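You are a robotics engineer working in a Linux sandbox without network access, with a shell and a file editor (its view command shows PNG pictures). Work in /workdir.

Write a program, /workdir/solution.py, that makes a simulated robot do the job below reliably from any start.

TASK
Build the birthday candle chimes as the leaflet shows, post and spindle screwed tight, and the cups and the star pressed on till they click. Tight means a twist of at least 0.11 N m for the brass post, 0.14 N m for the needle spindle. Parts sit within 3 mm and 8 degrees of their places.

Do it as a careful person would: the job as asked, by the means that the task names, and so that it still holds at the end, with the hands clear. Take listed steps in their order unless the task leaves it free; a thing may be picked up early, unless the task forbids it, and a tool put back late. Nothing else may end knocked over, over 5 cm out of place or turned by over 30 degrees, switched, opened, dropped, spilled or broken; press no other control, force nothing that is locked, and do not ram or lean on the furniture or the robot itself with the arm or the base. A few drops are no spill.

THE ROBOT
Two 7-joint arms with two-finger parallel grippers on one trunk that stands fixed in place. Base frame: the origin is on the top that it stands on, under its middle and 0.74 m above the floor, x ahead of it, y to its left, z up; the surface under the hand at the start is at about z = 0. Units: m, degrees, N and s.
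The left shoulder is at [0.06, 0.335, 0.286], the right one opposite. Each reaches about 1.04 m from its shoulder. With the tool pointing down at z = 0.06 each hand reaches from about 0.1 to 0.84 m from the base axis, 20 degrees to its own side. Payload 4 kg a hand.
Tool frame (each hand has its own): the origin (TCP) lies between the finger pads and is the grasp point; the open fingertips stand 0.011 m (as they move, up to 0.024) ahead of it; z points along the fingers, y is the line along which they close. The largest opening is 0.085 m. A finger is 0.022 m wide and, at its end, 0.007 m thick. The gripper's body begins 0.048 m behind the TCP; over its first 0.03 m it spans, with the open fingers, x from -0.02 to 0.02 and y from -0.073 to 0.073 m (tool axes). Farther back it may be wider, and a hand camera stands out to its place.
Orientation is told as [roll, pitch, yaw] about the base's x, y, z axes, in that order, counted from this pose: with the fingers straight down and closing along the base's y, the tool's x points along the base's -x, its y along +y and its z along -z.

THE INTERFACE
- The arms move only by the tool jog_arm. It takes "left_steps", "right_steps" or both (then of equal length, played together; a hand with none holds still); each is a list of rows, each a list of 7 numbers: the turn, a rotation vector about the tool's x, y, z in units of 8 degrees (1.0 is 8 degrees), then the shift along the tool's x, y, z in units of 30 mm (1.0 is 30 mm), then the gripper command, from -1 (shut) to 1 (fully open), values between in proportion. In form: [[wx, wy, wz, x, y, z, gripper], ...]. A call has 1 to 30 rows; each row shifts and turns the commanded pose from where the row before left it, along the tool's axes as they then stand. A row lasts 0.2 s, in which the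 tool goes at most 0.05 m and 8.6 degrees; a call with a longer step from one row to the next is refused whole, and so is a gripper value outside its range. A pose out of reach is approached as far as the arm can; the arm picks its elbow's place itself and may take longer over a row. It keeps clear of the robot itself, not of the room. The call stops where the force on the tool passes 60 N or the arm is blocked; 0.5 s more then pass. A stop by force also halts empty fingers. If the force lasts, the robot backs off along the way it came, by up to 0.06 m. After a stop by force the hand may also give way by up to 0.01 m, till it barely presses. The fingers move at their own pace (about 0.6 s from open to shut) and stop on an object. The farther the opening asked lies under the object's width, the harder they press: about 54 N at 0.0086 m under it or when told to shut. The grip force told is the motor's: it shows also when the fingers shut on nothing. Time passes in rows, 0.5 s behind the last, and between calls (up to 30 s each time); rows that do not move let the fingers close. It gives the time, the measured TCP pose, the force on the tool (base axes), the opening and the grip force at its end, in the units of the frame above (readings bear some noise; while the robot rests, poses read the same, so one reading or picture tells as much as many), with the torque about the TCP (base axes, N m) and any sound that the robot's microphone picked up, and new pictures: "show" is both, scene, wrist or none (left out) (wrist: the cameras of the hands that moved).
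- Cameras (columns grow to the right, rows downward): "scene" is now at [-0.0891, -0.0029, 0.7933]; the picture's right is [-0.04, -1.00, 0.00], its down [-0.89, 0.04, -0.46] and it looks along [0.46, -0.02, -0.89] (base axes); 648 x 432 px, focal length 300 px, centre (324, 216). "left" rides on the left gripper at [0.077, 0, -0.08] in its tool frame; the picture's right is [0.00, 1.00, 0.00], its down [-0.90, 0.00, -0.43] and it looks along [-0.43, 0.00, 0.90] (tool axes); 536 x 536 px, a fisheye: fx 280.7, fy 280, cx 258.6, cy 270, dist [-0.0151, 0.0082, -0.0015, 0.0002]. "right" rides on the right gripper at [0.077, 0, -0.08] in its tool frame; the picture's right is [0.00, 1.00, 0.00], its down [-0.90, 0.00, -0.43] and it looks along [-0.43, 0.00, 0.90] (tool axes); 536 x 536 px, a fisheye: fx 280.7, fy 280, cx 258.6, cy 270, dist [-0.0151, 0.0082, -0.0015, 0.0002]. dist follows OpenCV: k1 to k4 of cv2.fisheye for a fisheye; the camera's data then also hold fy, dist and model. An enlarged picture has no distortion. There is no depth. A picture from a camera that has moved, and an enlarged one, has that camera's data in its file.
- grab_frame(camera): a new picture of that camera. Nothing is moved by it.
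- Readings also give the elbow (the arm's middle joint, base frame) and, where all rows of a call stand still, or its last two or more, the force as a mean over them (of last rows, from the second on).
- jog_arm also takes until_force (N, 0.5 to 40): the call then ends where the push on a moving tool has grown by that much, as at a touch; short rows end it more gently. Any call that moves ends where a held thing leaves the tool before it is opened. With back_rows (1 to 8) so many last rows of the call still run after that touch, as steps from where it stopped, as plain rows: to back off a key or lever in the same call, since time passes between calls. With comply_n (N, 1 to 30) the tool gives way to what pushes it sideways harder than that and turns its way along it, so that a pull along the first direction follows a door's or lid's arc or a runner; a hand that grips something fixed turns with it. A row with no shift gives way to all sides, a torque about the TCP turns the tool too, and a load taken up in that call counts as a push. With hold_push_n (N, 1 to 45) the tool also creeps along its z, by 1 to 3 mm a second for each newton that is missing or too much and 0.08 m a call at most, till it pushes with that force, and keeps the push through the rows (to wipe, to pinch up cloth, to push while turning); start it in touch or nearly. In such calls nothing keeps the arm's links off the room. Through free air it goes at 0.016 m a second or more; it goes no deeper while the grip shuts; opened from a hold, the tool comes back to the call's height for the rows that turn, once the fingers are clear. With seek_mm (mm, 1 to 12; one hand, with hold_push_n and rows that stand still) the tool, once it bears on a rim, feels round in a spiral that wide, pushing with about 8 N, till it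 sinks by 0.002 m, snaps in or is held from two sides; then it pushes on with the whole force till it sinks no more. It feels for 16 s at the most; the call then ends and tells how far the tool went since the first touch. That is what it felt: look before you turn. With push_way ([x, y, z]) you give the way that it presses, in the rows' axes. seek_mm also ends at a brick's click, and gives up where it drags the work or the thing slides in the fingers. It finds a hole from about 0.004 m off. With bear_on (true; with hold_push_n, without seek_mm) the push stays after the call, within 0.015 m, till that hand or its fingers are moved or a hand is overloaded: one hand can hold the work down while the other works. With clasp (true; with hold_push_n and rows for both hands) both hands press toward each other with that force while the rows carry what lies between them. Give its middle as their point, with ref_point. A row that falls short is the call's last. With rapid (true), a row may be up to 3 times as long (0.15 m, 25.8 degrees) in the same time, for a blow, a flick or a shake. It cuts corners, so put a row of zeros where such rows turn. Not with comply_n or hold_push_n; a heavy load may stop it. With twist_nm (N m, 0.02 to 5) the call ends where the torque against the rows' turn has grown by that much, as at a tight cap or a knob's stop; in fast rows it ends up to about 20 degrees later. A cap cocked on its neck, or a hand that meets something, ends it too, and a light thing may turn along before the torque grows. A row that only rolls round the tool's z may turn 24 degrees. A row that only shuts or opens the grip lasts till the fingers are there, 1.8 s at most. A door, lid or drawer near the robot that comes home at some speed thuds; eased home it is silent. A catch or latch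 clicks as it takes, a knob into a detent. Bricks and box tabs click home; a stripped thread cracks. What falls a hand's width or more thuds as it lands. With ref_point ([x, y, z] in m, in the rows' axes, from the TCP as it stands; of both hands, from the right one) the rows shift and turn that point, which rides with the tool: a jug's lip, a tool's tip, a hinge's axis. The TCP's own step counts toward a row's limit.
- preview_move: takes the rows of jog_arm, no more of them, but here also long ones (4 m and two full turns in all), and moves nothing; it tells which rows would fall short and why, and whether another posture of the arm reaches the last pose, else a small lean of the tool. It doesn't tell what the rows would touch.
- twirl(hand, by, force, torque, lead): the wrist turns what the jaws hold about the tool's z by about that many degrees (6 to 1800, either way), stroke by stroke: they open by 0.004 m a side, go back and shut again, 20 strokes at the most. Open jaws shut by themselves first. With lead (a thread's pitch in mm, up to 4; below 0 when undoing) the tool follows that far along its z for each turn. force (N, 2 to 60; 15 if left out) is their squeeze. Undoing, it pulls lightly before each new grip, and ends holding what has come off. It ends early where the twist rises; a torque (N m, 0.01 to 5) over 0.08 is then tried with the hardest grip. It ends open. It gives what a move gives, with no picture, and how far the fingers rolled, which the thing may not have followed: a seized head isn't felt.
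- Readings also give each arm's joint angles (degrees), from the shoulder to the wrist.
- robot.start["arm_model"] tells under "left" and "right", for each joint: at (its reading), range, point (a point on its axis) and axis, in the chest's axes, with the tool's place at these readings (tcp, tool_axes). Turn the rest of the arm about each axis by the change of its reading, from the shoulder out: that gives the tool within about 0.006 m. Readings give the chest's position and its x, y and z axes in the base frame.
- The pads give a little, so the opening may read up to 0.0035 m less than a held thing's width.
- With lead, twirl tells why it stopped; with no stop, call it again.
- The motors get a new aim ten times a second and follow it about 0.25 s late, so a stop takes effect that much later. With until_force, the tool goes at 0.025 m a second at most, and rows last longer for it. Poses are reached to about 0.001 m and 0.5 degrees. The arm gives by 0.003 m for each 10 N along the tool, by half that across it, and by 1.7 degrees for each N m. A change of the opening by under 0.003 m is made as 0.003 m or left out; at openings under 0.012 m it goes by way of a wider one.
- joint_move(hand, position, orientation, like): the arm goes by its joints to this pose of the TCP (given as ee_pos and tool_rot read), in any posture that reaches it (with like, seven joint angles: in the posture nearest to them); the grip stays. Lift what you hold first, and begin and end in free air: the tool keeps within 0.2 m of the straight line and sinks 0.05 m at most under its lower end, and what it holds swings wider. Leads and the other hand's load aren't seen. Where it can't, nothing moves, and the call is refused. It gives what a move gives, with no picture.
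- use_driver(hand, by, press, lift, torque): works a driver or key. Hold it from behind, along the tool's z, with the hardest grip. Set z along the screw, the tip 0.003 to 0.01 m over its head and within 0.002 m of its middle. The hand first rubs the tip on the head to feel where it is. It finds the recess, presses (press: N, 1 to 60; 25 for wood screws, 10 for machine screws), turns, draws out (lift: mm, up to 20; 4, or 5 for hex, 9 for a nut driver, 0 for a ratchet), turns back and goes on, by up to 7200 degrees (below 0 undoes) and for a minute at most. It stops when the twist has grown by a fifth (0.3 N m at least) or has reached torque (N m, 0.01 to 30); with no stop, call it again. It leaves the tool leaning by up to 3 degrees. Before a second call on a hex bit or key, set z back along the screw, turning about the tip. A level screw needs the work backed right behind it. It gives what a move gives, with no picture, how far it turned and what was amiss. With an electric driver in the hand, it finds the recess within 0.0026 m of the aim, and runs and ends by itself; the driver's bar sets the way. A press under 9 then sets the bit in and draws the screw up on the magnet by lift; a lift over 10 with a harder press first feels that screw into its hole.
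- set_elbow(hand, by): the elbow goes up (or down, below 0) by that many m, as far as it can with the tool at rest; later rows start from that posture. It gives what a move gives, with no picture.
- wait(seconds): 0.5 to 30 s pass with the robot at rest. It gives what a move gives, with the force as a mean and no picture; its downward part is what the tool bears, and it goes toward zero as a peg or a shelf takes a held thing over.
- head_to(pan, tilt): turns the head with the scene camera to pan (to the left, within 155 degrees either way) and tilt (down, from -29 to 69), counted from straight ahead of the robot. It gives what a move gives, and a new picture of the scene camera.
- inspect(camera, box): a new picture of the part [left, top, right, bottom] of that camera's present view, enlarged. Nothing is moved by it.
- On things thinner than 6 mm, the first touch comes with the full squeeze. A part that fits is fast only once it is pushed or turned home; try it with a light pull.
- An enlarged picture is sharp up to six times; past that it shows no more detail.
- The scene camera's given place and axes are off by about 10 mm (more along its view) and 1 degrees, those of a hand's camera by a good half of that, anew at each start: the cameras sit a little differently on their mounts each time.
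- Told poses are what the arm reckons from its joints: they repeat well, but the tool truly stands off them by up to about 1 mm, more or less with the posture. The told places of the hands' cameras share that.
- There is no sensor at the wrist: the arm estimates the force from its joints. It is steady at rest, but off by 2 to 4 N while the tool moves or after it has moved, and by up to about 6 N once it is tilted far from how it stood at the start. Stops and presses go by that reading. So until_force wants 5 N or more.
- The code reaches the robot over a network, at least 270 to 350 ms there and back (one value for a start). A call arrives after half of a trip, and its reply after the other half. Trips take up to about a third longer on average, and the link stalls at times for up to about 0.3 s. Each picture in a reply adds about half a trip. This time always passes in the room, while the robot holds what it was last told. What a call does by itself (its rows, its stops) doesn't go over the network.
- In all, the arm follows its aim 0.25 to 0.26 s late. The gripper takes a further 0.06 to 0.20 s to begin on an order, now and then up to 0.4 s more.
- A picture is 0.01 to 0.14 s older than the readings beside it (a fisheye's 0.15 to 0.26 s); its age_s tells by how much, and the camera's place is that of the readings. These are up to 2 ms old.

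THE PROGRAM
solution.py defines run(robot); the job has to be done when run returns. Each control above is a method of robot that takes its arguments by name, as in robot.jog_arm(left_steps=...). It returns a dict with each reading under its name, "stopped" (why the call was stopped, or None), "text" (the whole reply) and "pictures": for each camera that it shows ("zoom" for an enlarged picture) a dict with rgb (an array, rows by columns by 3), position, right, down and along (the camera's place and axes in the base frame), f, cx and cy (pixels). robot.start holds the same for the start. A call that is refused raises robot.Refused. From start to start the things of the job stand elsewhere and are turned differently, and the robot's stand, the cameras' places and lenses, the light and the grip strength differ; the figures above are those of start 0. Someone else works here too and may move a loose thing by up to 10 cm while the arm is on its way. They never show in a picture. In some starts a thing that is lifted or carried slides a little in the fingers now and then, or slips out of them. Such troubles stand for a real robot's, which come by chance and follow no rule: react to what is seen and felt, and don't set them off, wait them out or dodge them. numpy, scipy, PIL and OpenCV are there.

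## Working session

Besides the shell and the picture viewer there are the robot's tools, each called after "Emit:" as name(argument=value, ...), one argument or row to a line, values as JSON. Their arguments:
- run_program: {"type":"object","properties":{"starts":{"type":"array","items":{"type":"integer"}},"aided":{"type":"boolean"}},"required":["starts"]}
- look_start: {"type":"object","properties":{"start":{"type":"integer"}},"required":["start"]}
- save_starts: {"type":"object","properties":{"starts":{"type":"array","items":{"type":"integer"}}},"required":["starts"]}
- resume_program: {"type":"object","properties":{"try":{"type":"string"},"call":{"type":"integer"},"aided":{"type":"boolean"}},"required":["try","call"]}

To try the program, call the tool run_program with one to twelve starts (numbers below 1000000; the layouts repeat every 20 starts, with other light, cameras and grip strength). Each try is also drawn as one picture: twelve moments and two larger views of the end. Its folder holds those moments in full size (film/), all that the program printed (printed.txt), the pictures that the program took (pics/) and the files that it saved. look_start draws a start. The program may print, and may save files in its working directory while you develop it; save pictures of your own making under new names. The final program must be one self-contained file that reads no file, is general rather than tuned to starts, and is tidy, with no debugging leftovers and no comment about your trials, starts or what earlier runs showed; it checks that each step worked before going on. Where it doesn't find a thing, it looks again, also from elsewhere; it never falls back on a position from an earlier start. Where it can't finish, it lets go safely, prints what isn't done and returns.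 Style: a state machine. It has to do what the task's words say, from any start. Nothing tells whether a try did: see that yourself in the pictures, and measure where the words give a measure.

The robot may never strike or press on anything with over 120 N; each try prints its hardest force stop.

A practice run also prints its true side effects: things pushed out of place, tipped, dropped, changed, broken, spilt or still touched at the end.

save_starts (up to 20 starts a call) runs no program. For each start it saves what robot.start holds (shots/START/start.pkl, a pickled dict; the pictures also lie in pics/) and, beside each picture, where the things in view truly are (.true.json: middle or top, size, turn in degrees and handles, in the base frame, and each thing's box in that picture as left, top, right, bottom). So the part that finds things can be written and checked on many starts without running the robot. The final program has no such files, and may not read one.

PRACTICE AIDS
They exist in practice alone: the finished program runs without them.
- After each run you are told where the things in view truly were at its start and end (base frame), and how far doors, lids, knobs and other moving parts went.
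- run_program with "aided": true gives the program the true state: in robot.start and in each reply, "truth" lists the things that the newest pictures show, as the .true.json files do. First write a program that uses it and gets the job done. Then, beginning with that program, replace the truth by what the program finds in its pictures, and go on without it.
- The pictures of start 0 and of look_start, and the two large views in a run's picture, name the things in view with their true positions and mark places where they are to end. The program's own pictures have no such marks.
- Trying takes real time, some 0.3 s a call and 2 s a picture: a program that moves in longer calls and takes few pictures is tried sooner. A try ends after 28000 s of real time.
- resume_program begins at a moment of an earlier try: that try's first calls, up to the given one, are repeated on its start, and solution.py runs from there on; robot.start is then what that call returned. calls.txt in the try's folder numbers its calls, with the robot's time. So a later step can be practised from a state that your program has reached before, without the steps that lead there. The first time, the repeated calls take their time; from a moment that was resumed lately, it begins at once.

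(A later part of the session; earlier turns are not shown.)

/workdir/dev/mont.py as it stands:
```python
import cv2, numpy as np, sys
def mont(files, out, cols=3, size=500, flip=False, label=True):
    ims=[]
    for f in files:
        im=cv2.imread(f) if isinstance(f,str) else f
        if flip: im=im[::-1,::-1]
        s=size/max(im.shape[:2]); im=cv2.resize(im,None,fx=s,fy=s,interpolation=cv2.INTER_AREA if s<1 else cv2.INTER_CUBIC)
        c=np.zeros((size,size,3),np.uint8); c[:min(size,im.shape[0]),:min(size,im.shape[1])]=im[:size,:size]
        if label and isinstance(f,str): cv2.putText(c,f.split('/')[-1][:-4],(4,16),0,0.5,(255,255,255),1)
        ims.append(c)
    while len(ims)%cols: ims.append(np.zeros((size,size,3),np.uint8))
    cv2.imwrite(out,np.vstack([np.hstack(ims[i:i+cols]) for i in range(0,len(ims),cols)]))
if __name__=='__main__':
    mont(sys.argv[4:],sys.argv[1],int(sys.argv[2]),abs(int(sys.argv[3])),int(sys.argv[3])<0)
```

```bash
cd /workdir; cat runs/006_start0/printed.txt
```

```text
corr 1.8 [0.3998, -0.0203, 0.1492] [-0.1, 0.1, 0.0] [-0.8, 0.6, -0.1] 0.0852 0.1 [38.3, 30.4, -5.7, 97.2, 3.6, 52.8, 134.5] None
corr 2.9 [0.4008, -0.02, 0.1506] [0.0, 0.0, 0.0] [-0.4, 0.2, 0.4] 0.0852 0.0 [38.3, 30.3, -5.7, 97.1, 3.6, 52.9, 134.5] None
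corr 4.1 [0.3997, -0.0202, 0.1507] [0.0, 0.0, 0.0] [-0.3, 0.3, 0.1] 0.0852 0.0 [38.4, 30.2, -5.8, 97.3, 3.7, 52.7, 134.4] None
corr 5.2 [0.3997, -0.0198, 0.1493] [0.0, 0.0, 0.0] [-1.0, -0.1, -0.3] 0.0852 0.1 [38.3, 30.3, -5.8, 97.3, 3.7, 52.6, 134.4] None
zero 6.3 [0.3998, -0.0198, 0.1494] [0.0, 0.0, 0.0] [-0.9, 0.0, -0.4] 0.0852 0.1 [38.3, 30.3, -5.8, 97.3, 3.7, 52.6, 134.4] None
zero 7.4 [0.3998, -0.0198, 0.1494] [0.0, 0.0, 0.0] [-0.8, 0.0, -0.5] 0.0852 0.0 [38.3, 30.3, -5.8, 97.3, 3.7, 52.6, 134.4] None
x-0.3mm 8.5 [0.3998, -0.0198, 0.1494] [0.0, 0.0, 0.0] [-0.8, 0.0, -0.5] 0.0852 0.0 [38.3, 30.3, -5.8, 97.3, 3.7, 52.6, 134.4] None
x-0.3mm 9.7 [0.3998, -0.0198, 0.1494] [0.0, 0.0, 0.0] [-0.8, -0.1, -0.4] 0.0852 0.1 [38.3, 30.3, -5.8, 97.3, 3.7, 52.6, 134.4] None
x-0.3mm 10.8 [0.3988, -0.0198, 0.1492] [0.0, 0.0, 0.0] [-0.4, 0.5, -0.2] 0.0852 0.0 [38.4, 30.2, -5.8, 97.4, 3.7, 52.5, 134.3] None
x-0.3mm 11.9 [0.3989, -0.0199, 0.1493] [0.0, 0.0, 0.0] [-0.5, 0.5, -0.3] 0.0852 0.1 [38.4, 30.2, -5.8, 97.4, 3.7, 52.5, 134.3] None
x+0.3mm 12.9 [0.3989, -0.0199, 0.1493] [0.0, 0.0, 0.0] [-0.6, 0.4, -0.2] 0.0852 0.1 [38.4, 30.2, -5.8, 97.4, 3.7, 52.5, 134.3] None
x+0.3mm 14.0 [0.3996, -0.0197, 0.1494] [0.0, -0.1, 0.0] [-0.4, 0.3, 0.0] 0.0852 0.2 [38.4, 30.3, -5.8, 97.3, 3.7, 52.6, 134.4] None
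x+0.3mm 15.1 [0.3999, -0.0199, 0.1492] [0.0, 0.0, 0.0] [-0.8, 0.3, -0.2] 0.0852 0.1 [38.3, 30.3, -5.8, 97.3, 3.7, 52.6, 134.4] None
x+0.3mm 16.2 [0.3999, -0.0199, 0.1492] [0.0, 0.0, 0.0] [-0.7, 0.3, -0.2] 0.0852 0.1 [38.3, 30.3, -5.8, 97.3, 3.7, 52.6, 134.4] None
y+0.3mm 17.3 [0.3999, -0.0199, 0.1492] [0.0, 0.0, 0.0] [-0.9, 0.3, -0.2] 0.0852 0.1 [38.3, 30.3, -5.8, 97.3, 3.7, 52.6, 134.4] None
y+0.3mm 18.6 [0.3999, -0.0199, 0.1492] [0.0, 0.0, 0.0] [-0.8, 0.2, -0.3] 0.0852 0.0 [38.3, 30.3, -5.8, 97.3, 3.7, 52.6, 134.4] None
y+0.3mm 19.7 [0.4, -0.0195, 0.1494] [0.0, 0.0, 0.0] [-0.6, 0.4, 0.0] 0.0852 0.1 [38.3, 30.3, -5.8, 97.2, 3.7, 52.6, 134.4] None
y+0.3mm 20.8 [0.4001, -0.0183, 0.1494] [0.0, 0.0, 0.0] [0.0, 0.9, -0.2] 0.0852 0.0 [38.4, 30.4, -5.8, 97.0, 3.7, 52.7, 134.3] None
{'stopped': None, 'text': 'right hand would fall short: row 3 (row 3: joint 6, 7 at its end (1 is at the shoulder); short by 0.002 m and 58.0 degrees; another posture of the arm reaches the last pose)', 'right hand would fall short': 'row 3 (row 3: joint 6, 7 at its end (1 is at the shoulder); short by 0.002 m and 58.0 degrees; another posture of the arm reaches the last pose)', 'pictures': {}}
{'stopped': None, 'text': 'right hand would fall short: row 1 (row 1: joint 6 at its end (1 is at the shoulder); short by 0.0 m and 27.0 degrees; no clear posture reaches the last pose from here; it does with the tool turned by [1.0, 0.0, -30.0] degrees about the base axes)', 'right hand would fall short': 'row 1 (row 1: joint 6 at its end (1 is at the shoulder); short by 0.0 m and 27.0 degrees; no clear posture reaches the last pose from here; it does with the tool turned by [1.0, 0.0, -30.0] degrees about the base axes)', 'pictures': {}}
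{'stopped': None, 'text': 'every row is in reach', 'every row is in reach': '', 'pictures': {}}
 23.6 [0.3999, -0.0202, 0.0316] [0.1, -0.1, 0.1] [1.7, 2.3, -0.2] 0.0 42.2 [39.3, 42.0, -4.4, 103.4, 5.2, 34.6, 133.3] None
 25.1 [0.4, -0.0201, 0.0321] [0.2, -0.2, 0.1] [1.3, 2.4, -0.3] 0.0 43.2 [39.3, 41.9, -4.4, 103.5, 5.2, 34.6, 133.3] None
STOP stopped in row 11 (right hand): the force on the tool changed by as much as was asked; the commanded pose now lies on the row's line, as far along as the tool got
touch -1 28.3 [0.4002, -0.0206, 0.0239] [0.1, -0.2, 0.0] [1.2, 2.4, -0.4] 0.0 43.1 [39.2, 42.8, -4.4, 103.7, 5.5, 33.5, 133.0] stopped in row 11 (right hand): the force on the tool changed by as much as was asked; the commanded pose now lies on the row's line, as far along as the tool got
 29.7 [0.4003, -0.0205, 0.024] [0.1, -0.2, 0.0] [1.2, 2.7, -0.9] 0.0 42.8 [39.2, 42.8, -4.4, 103.7, 5.5, 33.4, 133.0] None
 31.3 [0.4003, -0.0197, 0.0318] [0.1, 0.3, 0.0] [1.1, 2.8, 0.5] 0.0128 0.0 [38.7, 42.2, -5.0, 103.0, 5.2, 35.3, 133.4] None
 32.9 [0.4002, -0.0197, 0.0318] [0.1, 0.3, 0.0] [1.1, 2.8, 0.5] 0.0128 0.0 [38.7, 42.2, -5.0, 103.0, 5.2, 35.3, 133.4] None
STOP stopped in row 10 (right hand): the force on the tool changed by as much as was asked; the commanded pose now lies on the row's line, as far along as the tool got
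touch -0.7 36.0 [0.3998, -0.0197, 0.0244] [0.1, 0.3, 0.0] [-0.2, 1.4, 0.4] 0.0128 0.6 [38.7, 43.0, -5.0, 103.1, 5.5, 34.3, 133.1] stopped in row 10 (right hand): the force on the tool changed by as much as was asked; the commanded pose now lies on the row's line, as far along as the tool got
 37.3 [0.3999, -0.0197, 0.0244] [0.1, 0.3, 0.0] [-0.2, 1.5, 0.1] 0.0128 0.0 [38.7, 43.0, -5.0, 103.2, 5.5, 34.2, 133.1] None
 39.0 [0.3998, -0.0199, 0.0322] [-0.4, -0.2, 0.0] [1.0, 2.9, -0.2] 0.0208 0.1 [39.5, 42.1, -4.6, 103.1, 6.0, 35.2, 132.3] None
 40.5 [0.3998, -0.0199, 0.0321] [-0.4, -0.2, 0.0] [1.1, 2.7, -0.4] 0.0208 0.1 [39.5, 42.1, -4.6, 103.1, 6.0, 35.2, 132.3] None
STOP stopped in row 10 (right hand): the force on the tool changed by as much as was asked; the commanded pose now lies on the row's line, as far along as the tool got
touch -0.5 43.4 [0.4003, -0.0199, 0.024] [-0.4, -0.1, 0.0] [0.0, 1.1, 0.6] 0.0208 0.0 [39.4, 43.0, -4.6, 103.2, 6.2, 34.2, 132.1] stopped in row 10 (right hand): the force on the tool changed by as much as was asked; the commanded pose now lies on the row's line, as far along as the tool got
 44.8 [0.4002, -0.0198, 0.024] [-0.4, -0.2, 0.0] [-0.1, 1.1, 0.2] 0.0208 0.1 [39.4, 43.0, -4.6, 103.2, 6.2, 34.2, 132.1] None
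 46.4 [0.4, -0.0203, 0.0318] [0.1, -0.2, 0.0] [-1.1, 1.7, -2.0] 0.038 0.0 [38.7, 42.0, -5.2, 103.5, 6.1, 34.6, 132.4] None
 47.9 [0.3999, -0.0203, 0.0318] [0.1, -0.2, 0.0] [-1.1, 1.6, -1.9] 0.038 0.0 [38.7, 42.0, -5.2, 103.5, 6.1, 34.6, 132.4] None
STOP stopped in row 12 (right hand): the force on the tool changed by as much as was asked; the commanded pose now lies on the row's line, as far along as the tool got
touch -0.1 51.1 [0.4002, -0.0202, 0.0227] [0.1, 0.3, 0.0] [-0.6, 2.5, -0.9] 0.038 0.1 [38.3, 43.2, -5.5, 103.3, 6.2, 34.0, 132.5] stopped in row 12 (right hand): the force on the tool changed by as much as was asked; the commanded pose now lies on the row's line, as far along as the tool got
 52.5 [0.4002, -0.0202, 0.0227] [0.2, 0.3, 0.0] [-0.5, 2.4, -1.2] 0.038 0.2 [38.3, 43.2, -5.5, 103.3, 6.2, 33.9, 132.5] None
 54.1 [0.3995, -0.0204, 0.0323] [0.1, -0.2, 0.0] [0.4, 3.1, -3.1] 0.06 0.1 [38.6, 41.9, -5.4, 103.5, 6.5, 34.7, 132.1] None
 55.7 [0.3995, -0.0205, 0.0322] [0.1, -0.2, 0.0] [0.3, 3.2, -3.3] 0.06 0.0 [38.6, 41.9, -5.4, 103.5, 6.5, 34.6, 132.1] None
STOP stopped in row 14 (right hand): the force on the tool changed by as much as was asked; the commanded pose now lies on the row's line, as far along as the tool got
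touch 0.4 59.3 [0.3994, -0.0206, 0.0191] [0.0, -0.1, 0.0] [-0.9, 0.8, -0.4] 0.06 0.4 [38.7, 43.5, -5.3, 103.8, 6.9, 32.9, 131.6] stopped in row 14 (right hand): the force on the tool changed by as much as was asked; the commanded pose now lies on the row's line, as far along as the tool got
 60.7 [0.3995, -0.0205, 0.0191] [0.1, -0.2, 0.0] [-0.9, 0.5, -0.6] 0.06 0.3 [38.7, 43.5, -5.3, 103.8, 6.9, 32.9, 131.6] None
 62.4 [0.4003, -0.0196, 0.0311] [0.0, 0.4, 0.0] [0.3, 0.7, -1.4] 0.0848 0.0 [38.0, 42.4, -6.1, 102.8, 6.6, 35.5, 132.1] None
 63.9 [0.4003, -0.0196, 0.0323] [0.0, 0.4, 0.0] [0.4, 0.7, -1.5] 0.0848 0.2 [38.0, 42.3, -6.1, 102.7, 6.6, 35.6, 132.1] None
STOP stopped in row 20 (right hand): the force on the tool changed by as much as was asked; the commanded pose now lies on the row's line, as far along as the tool got
touch 1 68.8 [0.4002, -0.0194, 0.0108] [0.0, -0.1, 0.0] [-1.2, 2.7, 0.4] 0.0852 0.8 [38.5, 44.6, -5.6, 103.5, 7.5, 32.2, 131.1] stopped in row 20 (right hand): the force on the tool changed by as much as was asked; the commanded pose now lies on the row's line, as far along as the tool got
 70.3 [0.4003, -0.0193, 0.0109] [0.0, -0.1, 0.0] [-1.2, 2.7, 0.0] 0.0852 0.0 [38.6, 44.6, -5.6, 103.5, 7.5, 32.2, 131.1] None
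time: 70.3
left_ee_pos: [0.5162, 0.5178, 0.2752]
left_tool_rot: [0.0, 0.0, 0.0]
left_contact_force: [0.2, 0.3, -0.2]
left_mean force: [0.17, 0.3, -0.23]
left_ft_torque: [-0.05, 0.01, 0.02]
left_width: 0.0852
left_finger_force: 0.1
left_joint angles: [4.0, 30.6, 44.7, 78.7, -21.4, 79.3, -139.4]
left_elbow: [0.2779, 0.322, 0.6461]
right_ee_pos: [0.4003, -0.0193, 0.0109]
right_tool_rot: [0.0, -0.1, 0.0]
right_contact_force: [-1.2, 2.7, 0.0]
right_mean force: [-1.22, 2.64, 0.04]
right_ft_torque: [-0.51, -0.14, 0.01]
right_width: 0.0852
right_finger_force: 0.0
right_joint angles: [38.6, 44.6, -5.6, 103.5, 7.5, 32.2, 131.1]
right_elbow: [0.294, -0.15, 0.5859]
chest position: [-0.0001, -0.0001, 0.2856]
chest axes: [[1.0, 0.0, 0.0], [0.0, 1.0, 0.0], [0.0, 0.0, 1.0]]
head pan, tilt: [-2.3, 62.3]
['stopped', 'text', 'time', 'left_ee_pos', 'left_tool_rot', 'left_contact_force', 'left_mean force', 'left_ft_torque', 'left_width', 'left_finger_force', 'left_joint angles', 'left_elbow', 'right_ee_pos', 'right_tool_rot', 'right_contact_force', 'right_mean force', 'right_ft_torque', 'right_width', 'right_finger_force', 'right_joint angles', 'right_elbow', 'chest position', 'chest axes', 'head pan, tilt', 'pictures']
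time: 82.3
left_ee_pos: [0.5162, 0.5178, 0.2752]
left_tool_rot: [0.0, 0.0, 0.0]
left_contact_force: [0.2, 0.3, -0.2]
left_ft_torque: [-0.05, 0.02, 0.01]
left_width: 0.0852
left_finger_force: 0.1
left_joint angles: [4.0, 30.6, 44.7, 78.7, -21.4, 79.3, -139.4]
left_elbow: [0.2779, 0.322, 0.6461]
right_ee_pos: [0.3, -0.1001, 0.2498]
right_tool_rot: [-0.2, 0.1, 119.9]
right_contact_force: [-0.2, 1.3, 0.2]
right_ft_torque: [-0.29, -0.09, 0.04]
right_width: 0.0848
right_finger_force: 0.0
right_joint angles: [-78.7, -44.4, -75.2, 108.7, -42.7, 86.3, -48.0]
right_elbow: [-0.009, -0.0389, 0.5821]
chest position: [-0.0001, -0.0001, 0.2856]
chest axes: [[1.0, 0.0, 0.0], [0.0, 1.0, 0.0], [0.0, 0.0, 1.0]]
head pan, tilt: [-2.3, 62.3]
```

```bash
cd /workdir; python3 - <<'EOF'
import cv2,numpy as np,pickle,sys
sys.path.insert(0,'dev')
from lib0 import *
ims=[]
for s in range(20):
    p=pickle.load(open(f'shots/{s}/start.pkl','rb'))['pictures']['scene']
    xs=np.arange(0.8,-0.1,-0.004); ys=np.arange(0.95,-0.95,-0.004)
    P=np.stack(np.meshgrid(xs,ys,indexing='ij')+(np.zeros((len(xs),len(ys))),),-1)-p['position']
    u=p['cx']+p['f']*(P@p['right'])/(P@p['along']); v=p['cy']+p['f']*(P@p['down'])/(P@p['along'])
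    im=cv2.remap(p['rgb'][...,::-1].copy(),u.astype('f4'),v.astype('f4'),cv2.INTER_LINEAR)
    for x in (0.5,0.6): cv2.line(im,(0,int((0.8-x)/0.004)),(len(ys),int((0.8-x)/0.004)),(0,255,0),1)
    cv2.putText(im,str(s),(4,16),0,0.6,(255,255,255),2)
    ims.append(im)
cv2.imwrite('/tmp/a.png',np.vstack([np.hstack(ims[i:i+4]) for i in range(0,20,4)]))
EOF
```

```text
(no output)
```

View /tmp/a.png

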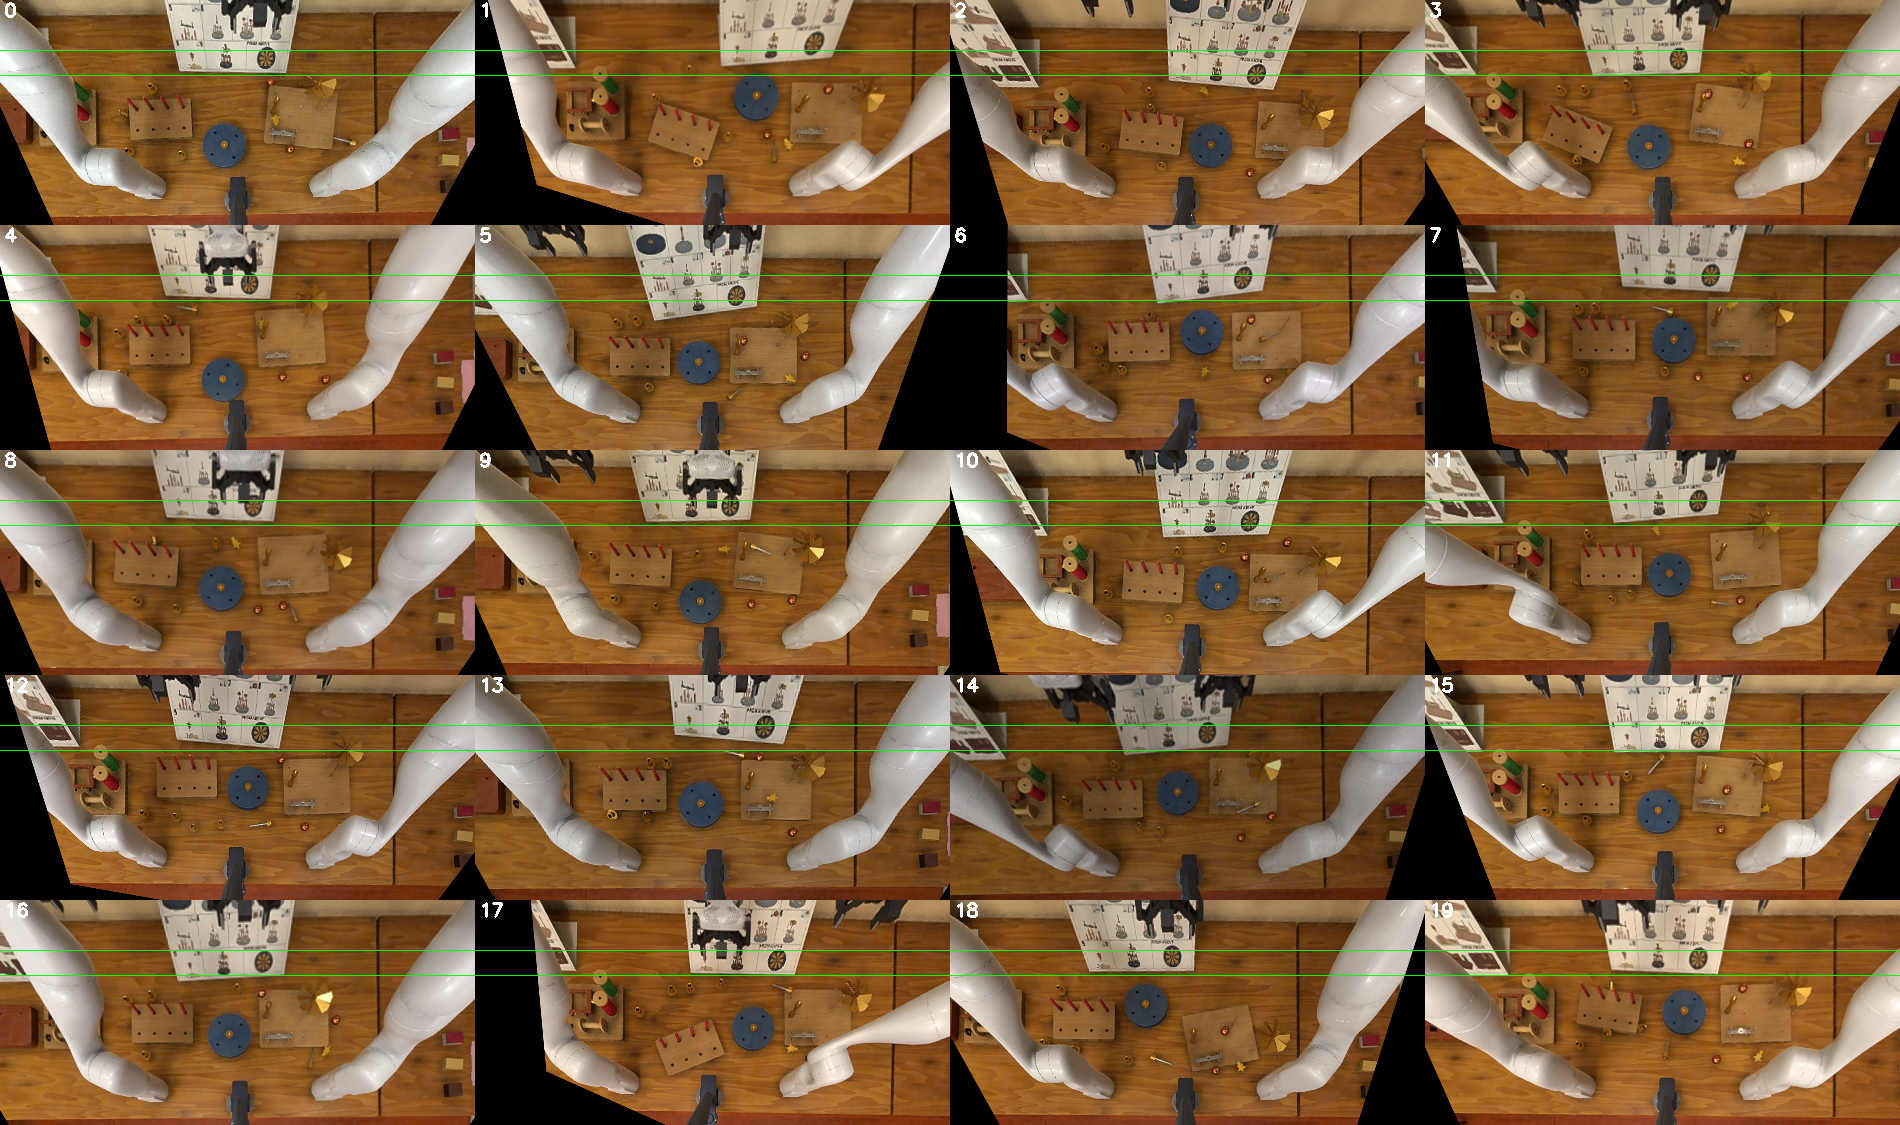

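```bash
cd /workdir; cat > dev/lib1.py <<'EOF'
import numpy as np, cv2, pickle
from scipy.spatial.transform import Rotation as Rot
DOWN = np.diag([-1., 1., -1.])
def frame(p=(0,0,0), R=None):
    T = np.eye(4); T[:3,3] = p
    if R is not None: T[:3,:3] = R
    return T
def rot(axis, deg): return Rot.from_euler(axis, deg, degrees=True).as_matrix()
def rpy2R(rpy): return rot('xyz', rpy) @ DOWN
def R2rpy(R): return Rot.from_matrix(R @ DOWN).as_euler('xyz', degrees=True)
def P(p, rpy=(0,0,0)): return frame(p, rpy2R(rpy))
def up(T, dz): 
    T = T.copy(); T[2,3] += dz; return T
inv = np.linalg.inv
CAM = frame([0.077,0,-0.08], np.array([[0,1,0],[-0.9026,0,-0.4305],[-0.4305,0,0.9026]]).T)
class Arm:
    def __init__(s, x, h):
        s.x, s.h, s.r = x, h, x.r; s.aim = s.pose; s.g = 1.
    def __getitem__(s, k): return s.x.last[s.h+'_'+k]
    @property
    def pose(s): return P(s['ee_pos'], s['tool_rot'])
    def rows(s, path, step=0.04, dang=8., start=None):
        A = s.aim if start is None else start; out = []
        for B in path:
            rv = Rot.from_matrix(A[:3,:3].T @ B[:3,:3]).as_rotvec(); d = B[:3,3]-A[:3,3]
            n = int(max(1, np.ceil(np.linalg.norm(d)/step), np.ceil(np.degrees(np.linalg.norm(rv))/dang)))
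            for i in range(n):
                Rc = A[:3,:3] @ Rot.from_rotvec(rv*i/n).as_matrix()
                out.append([float(v) for v in (*(np.degrees(rv)/n/8), *(Rc.T@d/n/0.03), s.g)])
            A = B
        return out
    def go(s, *path, step=0.04, w=None, **kw):
        if w is not None: s.g = float(np.clip(w/0.0425-1,-1,1))
        rows = s.rows(path, step)
        while rows:
            rep = s.x.up(s.r.jog_arm(**{s.h+'_steps': rows[:30]}, **kw)); rows = rows[30:]
            if rep['stopped']: break
        s.aim = path[-1]
        if rep['stopped'] or 'hold_push_n' in kw or np.linalg.norm(s.pose[:3,3]-s.aim[:3,3])>0.01: s.aim = s.pose
        return rep
    def grip(s, w):
        s.g = float(np.clip(w/0.0425-1,-1,1))
        return s.x.up(s.r.jog_arm(**{s.h+'_steps': [[0,0,0,0,0,0,s.g]]}))
    def ok(s, *path):
        t = s.r.preview_move(**{s.h+'_steps': s.rows(path, 4, 100)})['text']; s.why = t
        return 'every row is in reach' in t
    def jm(s, T, like=None):
        kw = {} if like is None else dict(like=like)
        rep = s.x.up(s.r.joint_move(hand=s.h, position=T[:3,3].tolist(), orientation=R2rpy(T[:3,:3]).tolist(), **kw)); s.aim = T
        return rep
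    def travel(s, T, H=0.25):
        A = s.aim; a = up(A, max(0,H-A[2,3])); b = up(T, max(0,H-T[2,3]))
        if s.ok(T) and H==0: return s.go(T)
        if s.ok(a,b,T): return s.go(a,b,T)
        print('  preview:', s.why[:300])
        s.go(a); 
        try: s.jm(b)
        except s.r.Refused as e: print('REFUSED', e); return None
        return s.go(T)
    def zoom(s, Pt, size, name=None):
        q = (inv(s.pose@CAM) @ [*Pt,1])[:3]; r = np.hypot(q[0],q[1]); th = np.arctan2(r,q[2])
        u,v = 258.6+280*th*q[0]/r, 270+280*th*q[1]/r; k = max(45, size/np.linalg.norm(q)*140)
        u = np.clip(u,k,536-k); v = np.clip(v,k,536-k)
        z = s.r.inspect(camera=s.h, box=[int(u-k),int(v-k),int(u+k),int(v+k)])
        pic = z['pictures']['zoom']; pic['tool'] = s.pose; pic['width'] = s['width']; pic['truth'] = z.get('truth')
        if name: save(name, pic)
        return pic
    def say(s, tag, rep=None):
        extra = ''
        if rep is not None:
            extra = ' | '.join(l for l in rep['text'].split('\n') if not l.startswith(('left_','right_','chest','head pan','time:')) and 'joints allow' not in l)
        print(tag, s.x.last['time'], s['ee_pos'], s['tool_rot'], 'F', s['contact_force'], 'T', s['ft_torque'], 'w', s['width'], s['finger_force'], extra)
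class X:
    def __init__(s, robot):
        s.r = robot; s.last = dict(robot.start); s.L = Arm(s,'left'); s.R = Arm(s,'right')
    def up(s, rep):
        s.last.update(rep); return rep
    def head(s, Pt, size, name):
        p = s.last.get('scenepic') or s.r.grab_frame(camera='scene')['pictures']['scene']; s.last['scenepic']=p
        d = np.array(Pt)-p['position']; z = d@p['along']; u = p['cx']+p['f']*d@p['right']/z; v = p['cy']+p['f']*d@p['down']/z; k = max(36,size/z*p['f']/2)
        r = s.r.inspect(camera='scene', box=[int(u-1.5*k),int(v-k),int(u+1.5*k),int(v+k)]); save(name, r['pictures']['zoom']); return r.get('truth')
def lookpose(Pt, dist, rpy, off=0.):
    R = rpy2R(rpy); a = rot('y', off) @ CAM[:3,2]
    return frame(np.array(Pt) - R@(CAM[:3,3] + a*dist), R)
def save(name, pic):
    cv2.imwrite(name+'.png', pic['rgb'][..., ::-1]); pickle.dump(pic, open(name+'.pkl','wb'))
def show_truth(t, keys):
    t = t['things'] if isinstance(t, dict) else t
    for q in t or []:
        if any(k in q['name'] for k in keys): print('   truth', q['name'], q['centre'], q['yaw'], q['tilt'], q['foot_top_z'])
EOF
cat dev/lib1.py > solution.py; cat >> solution.py <<'EOF'
def run(robot):
    x = X(robot); L,R = x.L,x.R
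    B=[0.216,0.05,0.02]
    R.zoom((R.pose@[0,0,0,1])[:3], 0.16, 'Rfing')
    n=0
    for rpy,d,off in [([0,0,0],.26,-5),([0,0,-70],.26,-5),([0,0,60],.26,-5),([0,0,120],.26,-5),([0,0,180],.26,-5),([0,25,120],.2,-10),([0,-15,120],.3,-10),([0,25,0],.3,-10)]:
        if R.travel(lookpose(B,d,rpy,off),0.2): R.say('cal'); R.zoom(B,0.2,f'Rcal{n}'); n+=1
    for k,Pt,s in [('post',[0.346,-0.143,0.061],0.12),('bracket',[0.256,-0.177,0.039],0.13),('star',[0.313,-0.151,0.018],0.07),('bell',[0.468,-0.134,0.016],0.06),('wheel',[0.416,-0.301,0.06],0.16)]:
        for j,rpy in enumerate([[0,-25,-50],[0,-35,-90],[0,20,-60]]):
            if R.travel(lookpose(Pt,0.26,rpy,-10),0.22): R.zoom(Pt,s,f'{k}{j}')
    R.travel(P([0.4,-0.2,0.3]),0.25)
    L.zoom((L.pose@[0,0,0,1])[:3], 0.16, 'Lfing')
    n=0
    for rpy,d,off in [([0,0,0],.26,-5),([0,0,70],.26,-5),([0,0,-60],.26,-5),([0,0,-120],.26,-5),([0,0,180],.26,-5),([0,25,-120],.2,-10),([0,-15,-120],.3,-10),([0,25,0],.3,-10)]:
        if L.travel(lookpose(B,d,rpy,off),0.2): L.say('cal'); L.zoom(B,0.2,f'Lcal{n}'); n+=1
    for k,Pt,s in [('cup',[0.441,0.328,0.017],0.06),('tcup',[0.348,0.437,0.015],0.06),('candle',[0.365,0.207,0.051],0.12)]:
        for j,rpy in enumerate([[0,-25,50],[0,-35,90],[0,20,60]]):
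            if L.travel(lookpose(Pt,0.26,rpy,-10),0.22): L.zoom(Pt,s,f'{k}{j}')
    L.travel(P([0.35,0.15,0.25],[0,-65,-90]),0.3); L.say('L')
    for j,(w,yaw) in enumerate([(0.085,90),(0.04,90),(0.015,90),(0.015,0)]):
        R.grip(w); R.travel(P([0.35,-0.12,0.25],[0,0,yaw]),0.25); R.say('R')
        pic=L.zoom([0.35,-0.12,0.33],0.3); pic['other']=R.pose; save(f'grip{j}',pic)
EOF
```

```text
(no output)
```

Emit:
run_program(
  starts=[0],
  aided=true,
)

```text
start 0: the program ran to its end; ended at 298 s after 204 calls; force stops 0; side effects: none; picture: runs/007_start0/film.png
truly, at the start (base frame, m): blue chime base middle [0.216, 0.05, 0.019], turned 171.0 degrees; red chime candle middle [0.358, 0.387, 0.051], turned -88.0 degrees; red chime candle middle [0.361, 0.327, 0.051], turned -88.0 degrees; red chime candle middle [0.363, 0.267, 0.051], turned -88.0 degrees; red chime candle middle [0.365, 0.207, 0.051], turned -88.0 degrees; steel bell bracket middle [0.256, -0.177, 0.039], turned -97.0 degrees; copper bell middle [0.468, -0.134, 0.016], turned 99.0 degrees; copper bell middle [0.199, -0.207, 0.016], turned 64.0 degrees; brass vane wheel middle [0.416, -0.301, 0.053], turned -91.0 degrees; brass candle cup middle [0.197, 0.421, 0.017], turned 106.0 degrees; brass candle cup middle [0.348, 0.437, 0.015], turned -27.0 degrees; brass candle cup middle [0.182, 0.217, 0.017], turned 95.0 degrees; brass candle cup middle [0.441, 0.328, 0.017], turned -118.0 degrees; brass post middle [0.346, -0.143, 0.061], turned -97.0 degrees; needle spindle middle [0.234, -0.419, 0.008], turned 11.0 degrees; yellow star middle [0.313, -0.151, 0.018], turned 92.0 degrees
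truly, at the end (base frame, m): blue chime base middle [0.216, 0.05, 0.019], turned 171.0 degrees; red chime candle middle [0.358, 0.387, 0.051], turned -88.0 degrees; red chime candle middle [0.361, 0.327, 0.051], turned -88.0 degrees; red chime candle middle [0.363, 0.267, 0.051], turned -88.0 degrees; red chime candle middle [0.365, 0.207, 0.051], turned -88.0 degrees; steel bell bracket middle [0.256, -0.177, 0.039], turned -97.0 degrees; copper bell middle [0.468, -0.134, 0.016], turned 99.0 degrees; copper bell middle [0.199, -0.207, 0.016], turned 64.0 degrees; brass vane wheel middle [0.416, -0.301, 0.053], turned -91.0 degrees; brass candle cup middle [0.197, 0.421, 0.017], turned 106.0 degrees; brass candle cup middle [0.348, 0.437, 0.015], turned -27.0 degrees; brass candle cup middle [0.182, 0.217, 0.017], turned 95.0 degrees; brass candle cup middle [0.441, 0.328, 0.017], turned -118.0 degrees; brass post middle [0.346, -0.143, 0.061], turned -97.0 degrees; needle spindle middle [0.234, -0.419, 0.008], turned 11.0 degrees; yellow star middle [0.313, -0.151, 0.018], turned 92.0 degrees
ches the last pose)
cal 152.8 [0.1609, 0.0501, 0.1642] [0.3, 0.1, 0.2] F [0.9, 0.7, -1.0] T [-0.13, 0.22, -0.1] w 0.0852 0.2 
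cal 157.3 [0.1967, -0.0014, 0.1634] [0.4, 0.0, 70.0] F [0.6, -0.6, 2.2] T [0.09, 0.24, -0.03] w 0.0852 0.1 
cal 163.4 [0.1888, 0.0973, 0.1641] [0.1, 0.1, -60.0] F [1.0, -1.3, 1.5] T [0.2, 0.17, -0.06] w 0.0852 0.0 
cal 168.0 [0.2429, 0.097, 0.1633] [-0.2, 0.2, -120.0] F [3.1, 1.1, 0.9] T [-0.15, 0.4, 0.01] w 0.0852 0.1 
  preview: left hand would fall short: row 2, 3 (row 2: joint 6, 7 at its end (1 is at the shoulder); short by 0.041 m and 43.0 degrees; another posture of the arm reaches the last pose)
cal 184.5 [0.2705, 0.0502, 0.1642] [-0.2, 0.0, 179.8] F [2.0, 0.0, 0.8] T [0.07, 0.31, -0.01] w 0.0852 0.1 
cal 189.7 [0.216, 0.0504, 0.1106] [0.1, 25.2, -120.1] F [0.7, -0.6, 1.0] T [-0.04, 0.11, 0.07] w 0.0852 0.2 
cal 194.6 [0.2834, 0.1685, 0.1535] [-0.1, -15.1, -120.1] F [-0.8, 0.3, 1.6] T [-0.03, -0.14, -0.07] w 0.0852 0.0 
cal 201.3 [0.1969, 0.0495, 0.2095] [0.0, 24.7, -0.2] F [1.2, -0.4, 0.1] T [0.13, 0.19, -0.03] w 0.0852 0.0 
  preview: left hand would fall short: row 2, 3 (row 2: joint 6, 7 at its end (1 is at the shoulder); short by 0.074 m and 34.0 degrees; another posture of the arm reaches the last pose)
  preview: left hand would fall short: row 3 (row 3: joint 4 at its end (1 is at the shoulder); short by 0.083 m and 0.0 degrees; no clear posture reaches the last pose from here; it does with the tool turned by [-2.0, 14.0, 4.0] degrees about the base axes)
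  preview: left hand would fall short: row 3 (row 3: joint 1, 7 at its end (1 is at the shoulder); short by 0.029 m and 0.0 degrees; another posture of the arm reaches the last pose)
  preview: left hand would fall short: row 3 (row 3: the arm would meet the other arm; short by 0.045 m and 0.0 degrees; no clear posture reaches the last pose from here; it does with the tool turned by [0.0, -12.0, -9.0] degrees about the base axes)
L 276.5 [0.3508, 0.1513, 0.2999] [-0.6, -64.6, -88.4] F [1.5, -0.8, -2.2] T [-0.1, 0.44, -0.23] w 0.0852 0.1 
R 282.2 [0.3502, -0.1194, 0.2503] [-0.1, 0.0, 89.8] F [-0.6, 1.6, -1.4] T [-0.16, -0.16, -0.06] w 0.0852 0.1 
R 286.6 [0.3503, -0.1195, 0.2504] [-0.1, 0.0, 89.7] F [-0.6, 1.5, -1.4] T [-0.15, -0.16, -0.07] w 0.0396 0.1 
R 291.1 [0.3503, -0.1196, 0.2504] [-0.1, 0.0, 89.7] F [-0.7, 1.6, -1.3] T [-0.17, -0.17, -0.06] w 0.0148 0.0 
R 297.4 [0.35, -0.119, 0.2503] [-0.3, -0.2, -0.2] F [-0.4, 2.1, -2.0] T [-0.31, -0.1, 0.03] w 0.0148 0.1
```

```bash
cd /workdir/runs/007_start0; grep -v '^cal' printed.txt | cut -c1-220 | head -12; python3 ../../dev/mont.py /tmp/a.png 3 -536 grip[0-3].png Rfing.png Lfing.png; python3 ../../dev/mont.py /tmp/b.png 4 -400 cup?.png tcup?.png candle[01].png wheel?.png post[01].png bracket[01].png bell1.png
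```

```text
  preview: right hand would fall short: row 2, 3 (row 2: joint 6, 7 at its end (1 is at the shoulder); short by 0.046 m and 49.0 degrees; another posture of the arm reaches the last pose)
  preview: right hand would fall short: row 3, 4 (row 3: joint 6, 7 at its end (1 is at the shoulder); short by 0.006 m and 5.0 degrees; another posture of the arm reaches the last pose)
  preview: left hand would fall short: row 2, 3 (row 2: the arm would meet the robot's body; short by 0.071 m and 0.0 degrees; another posture of the arm reaches the last pose)
  preview: left hand would fall short: row 2, 3 (row 2: joint 6, 7 at its end (1 is at the shoulder); short by 0.041 m and 43.0 degrees; another posture of the arm reaches the last pose)
  preview: left hand would fall short: row 2, 3 (row 2: joint 6, 7 at its end (1 is at the shoulder); short by 0.074 m and 34.0 degrees; another posture of the arm reaches the last pose)
  preview: left hand would fall short: row 3 (row 3: joint 4 at its end (1 is at the shoulder); short by 0.083 m and 0.0 degrees; no clear posture reaches the last pose from here; it does with the tool turned by [-2.0, 1
  preview: left hand would fall short: row 3 (row 3: joint 1, 7 at its end (1 is at the shoulder); short by 0.029 m and 0.0 degrees; another posture of the arm reaches the last pose)
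  preview: left hand would fall short: row 3 (row 3: the arm would meet the other arm; short by 0.045 m and 0.0 degrees; no clear posture reaches the last pose from here; it does with the tool turned by [0.0, -12.0, -9.0
L 276.5 [0.3508, 0.1513, 0.2999] [-0.6, -64.6, -88.4] F [1.5, -0.8, -2.2] T [-0.1, 0.44, -0.23] w 0.0852 0.1 
R 282.2 [0.3502, -0.1194, 0.2503] [-0.1, 0.0, 89.8] F [-0.6, 1.6, -1.4] T [-0.16, -0.16, -0.06] w 0.0852 0.1 
R 286.6 [0.3503, -0.1195, 0.2504] [-0.1, 0.0, 89.7] F [-0.6, 1.5, -1.4] T [-0.15, -0.16, -0.07] w 0.0396 0.1 
R 291.1 [0.3503, -0.1196, 0.2504] [-0.1, 0.0, 89.7] F [-0.7, 1.6, -1.3] T [-0.17, -0.17, -0.06] w 0.0148 0.0 
```

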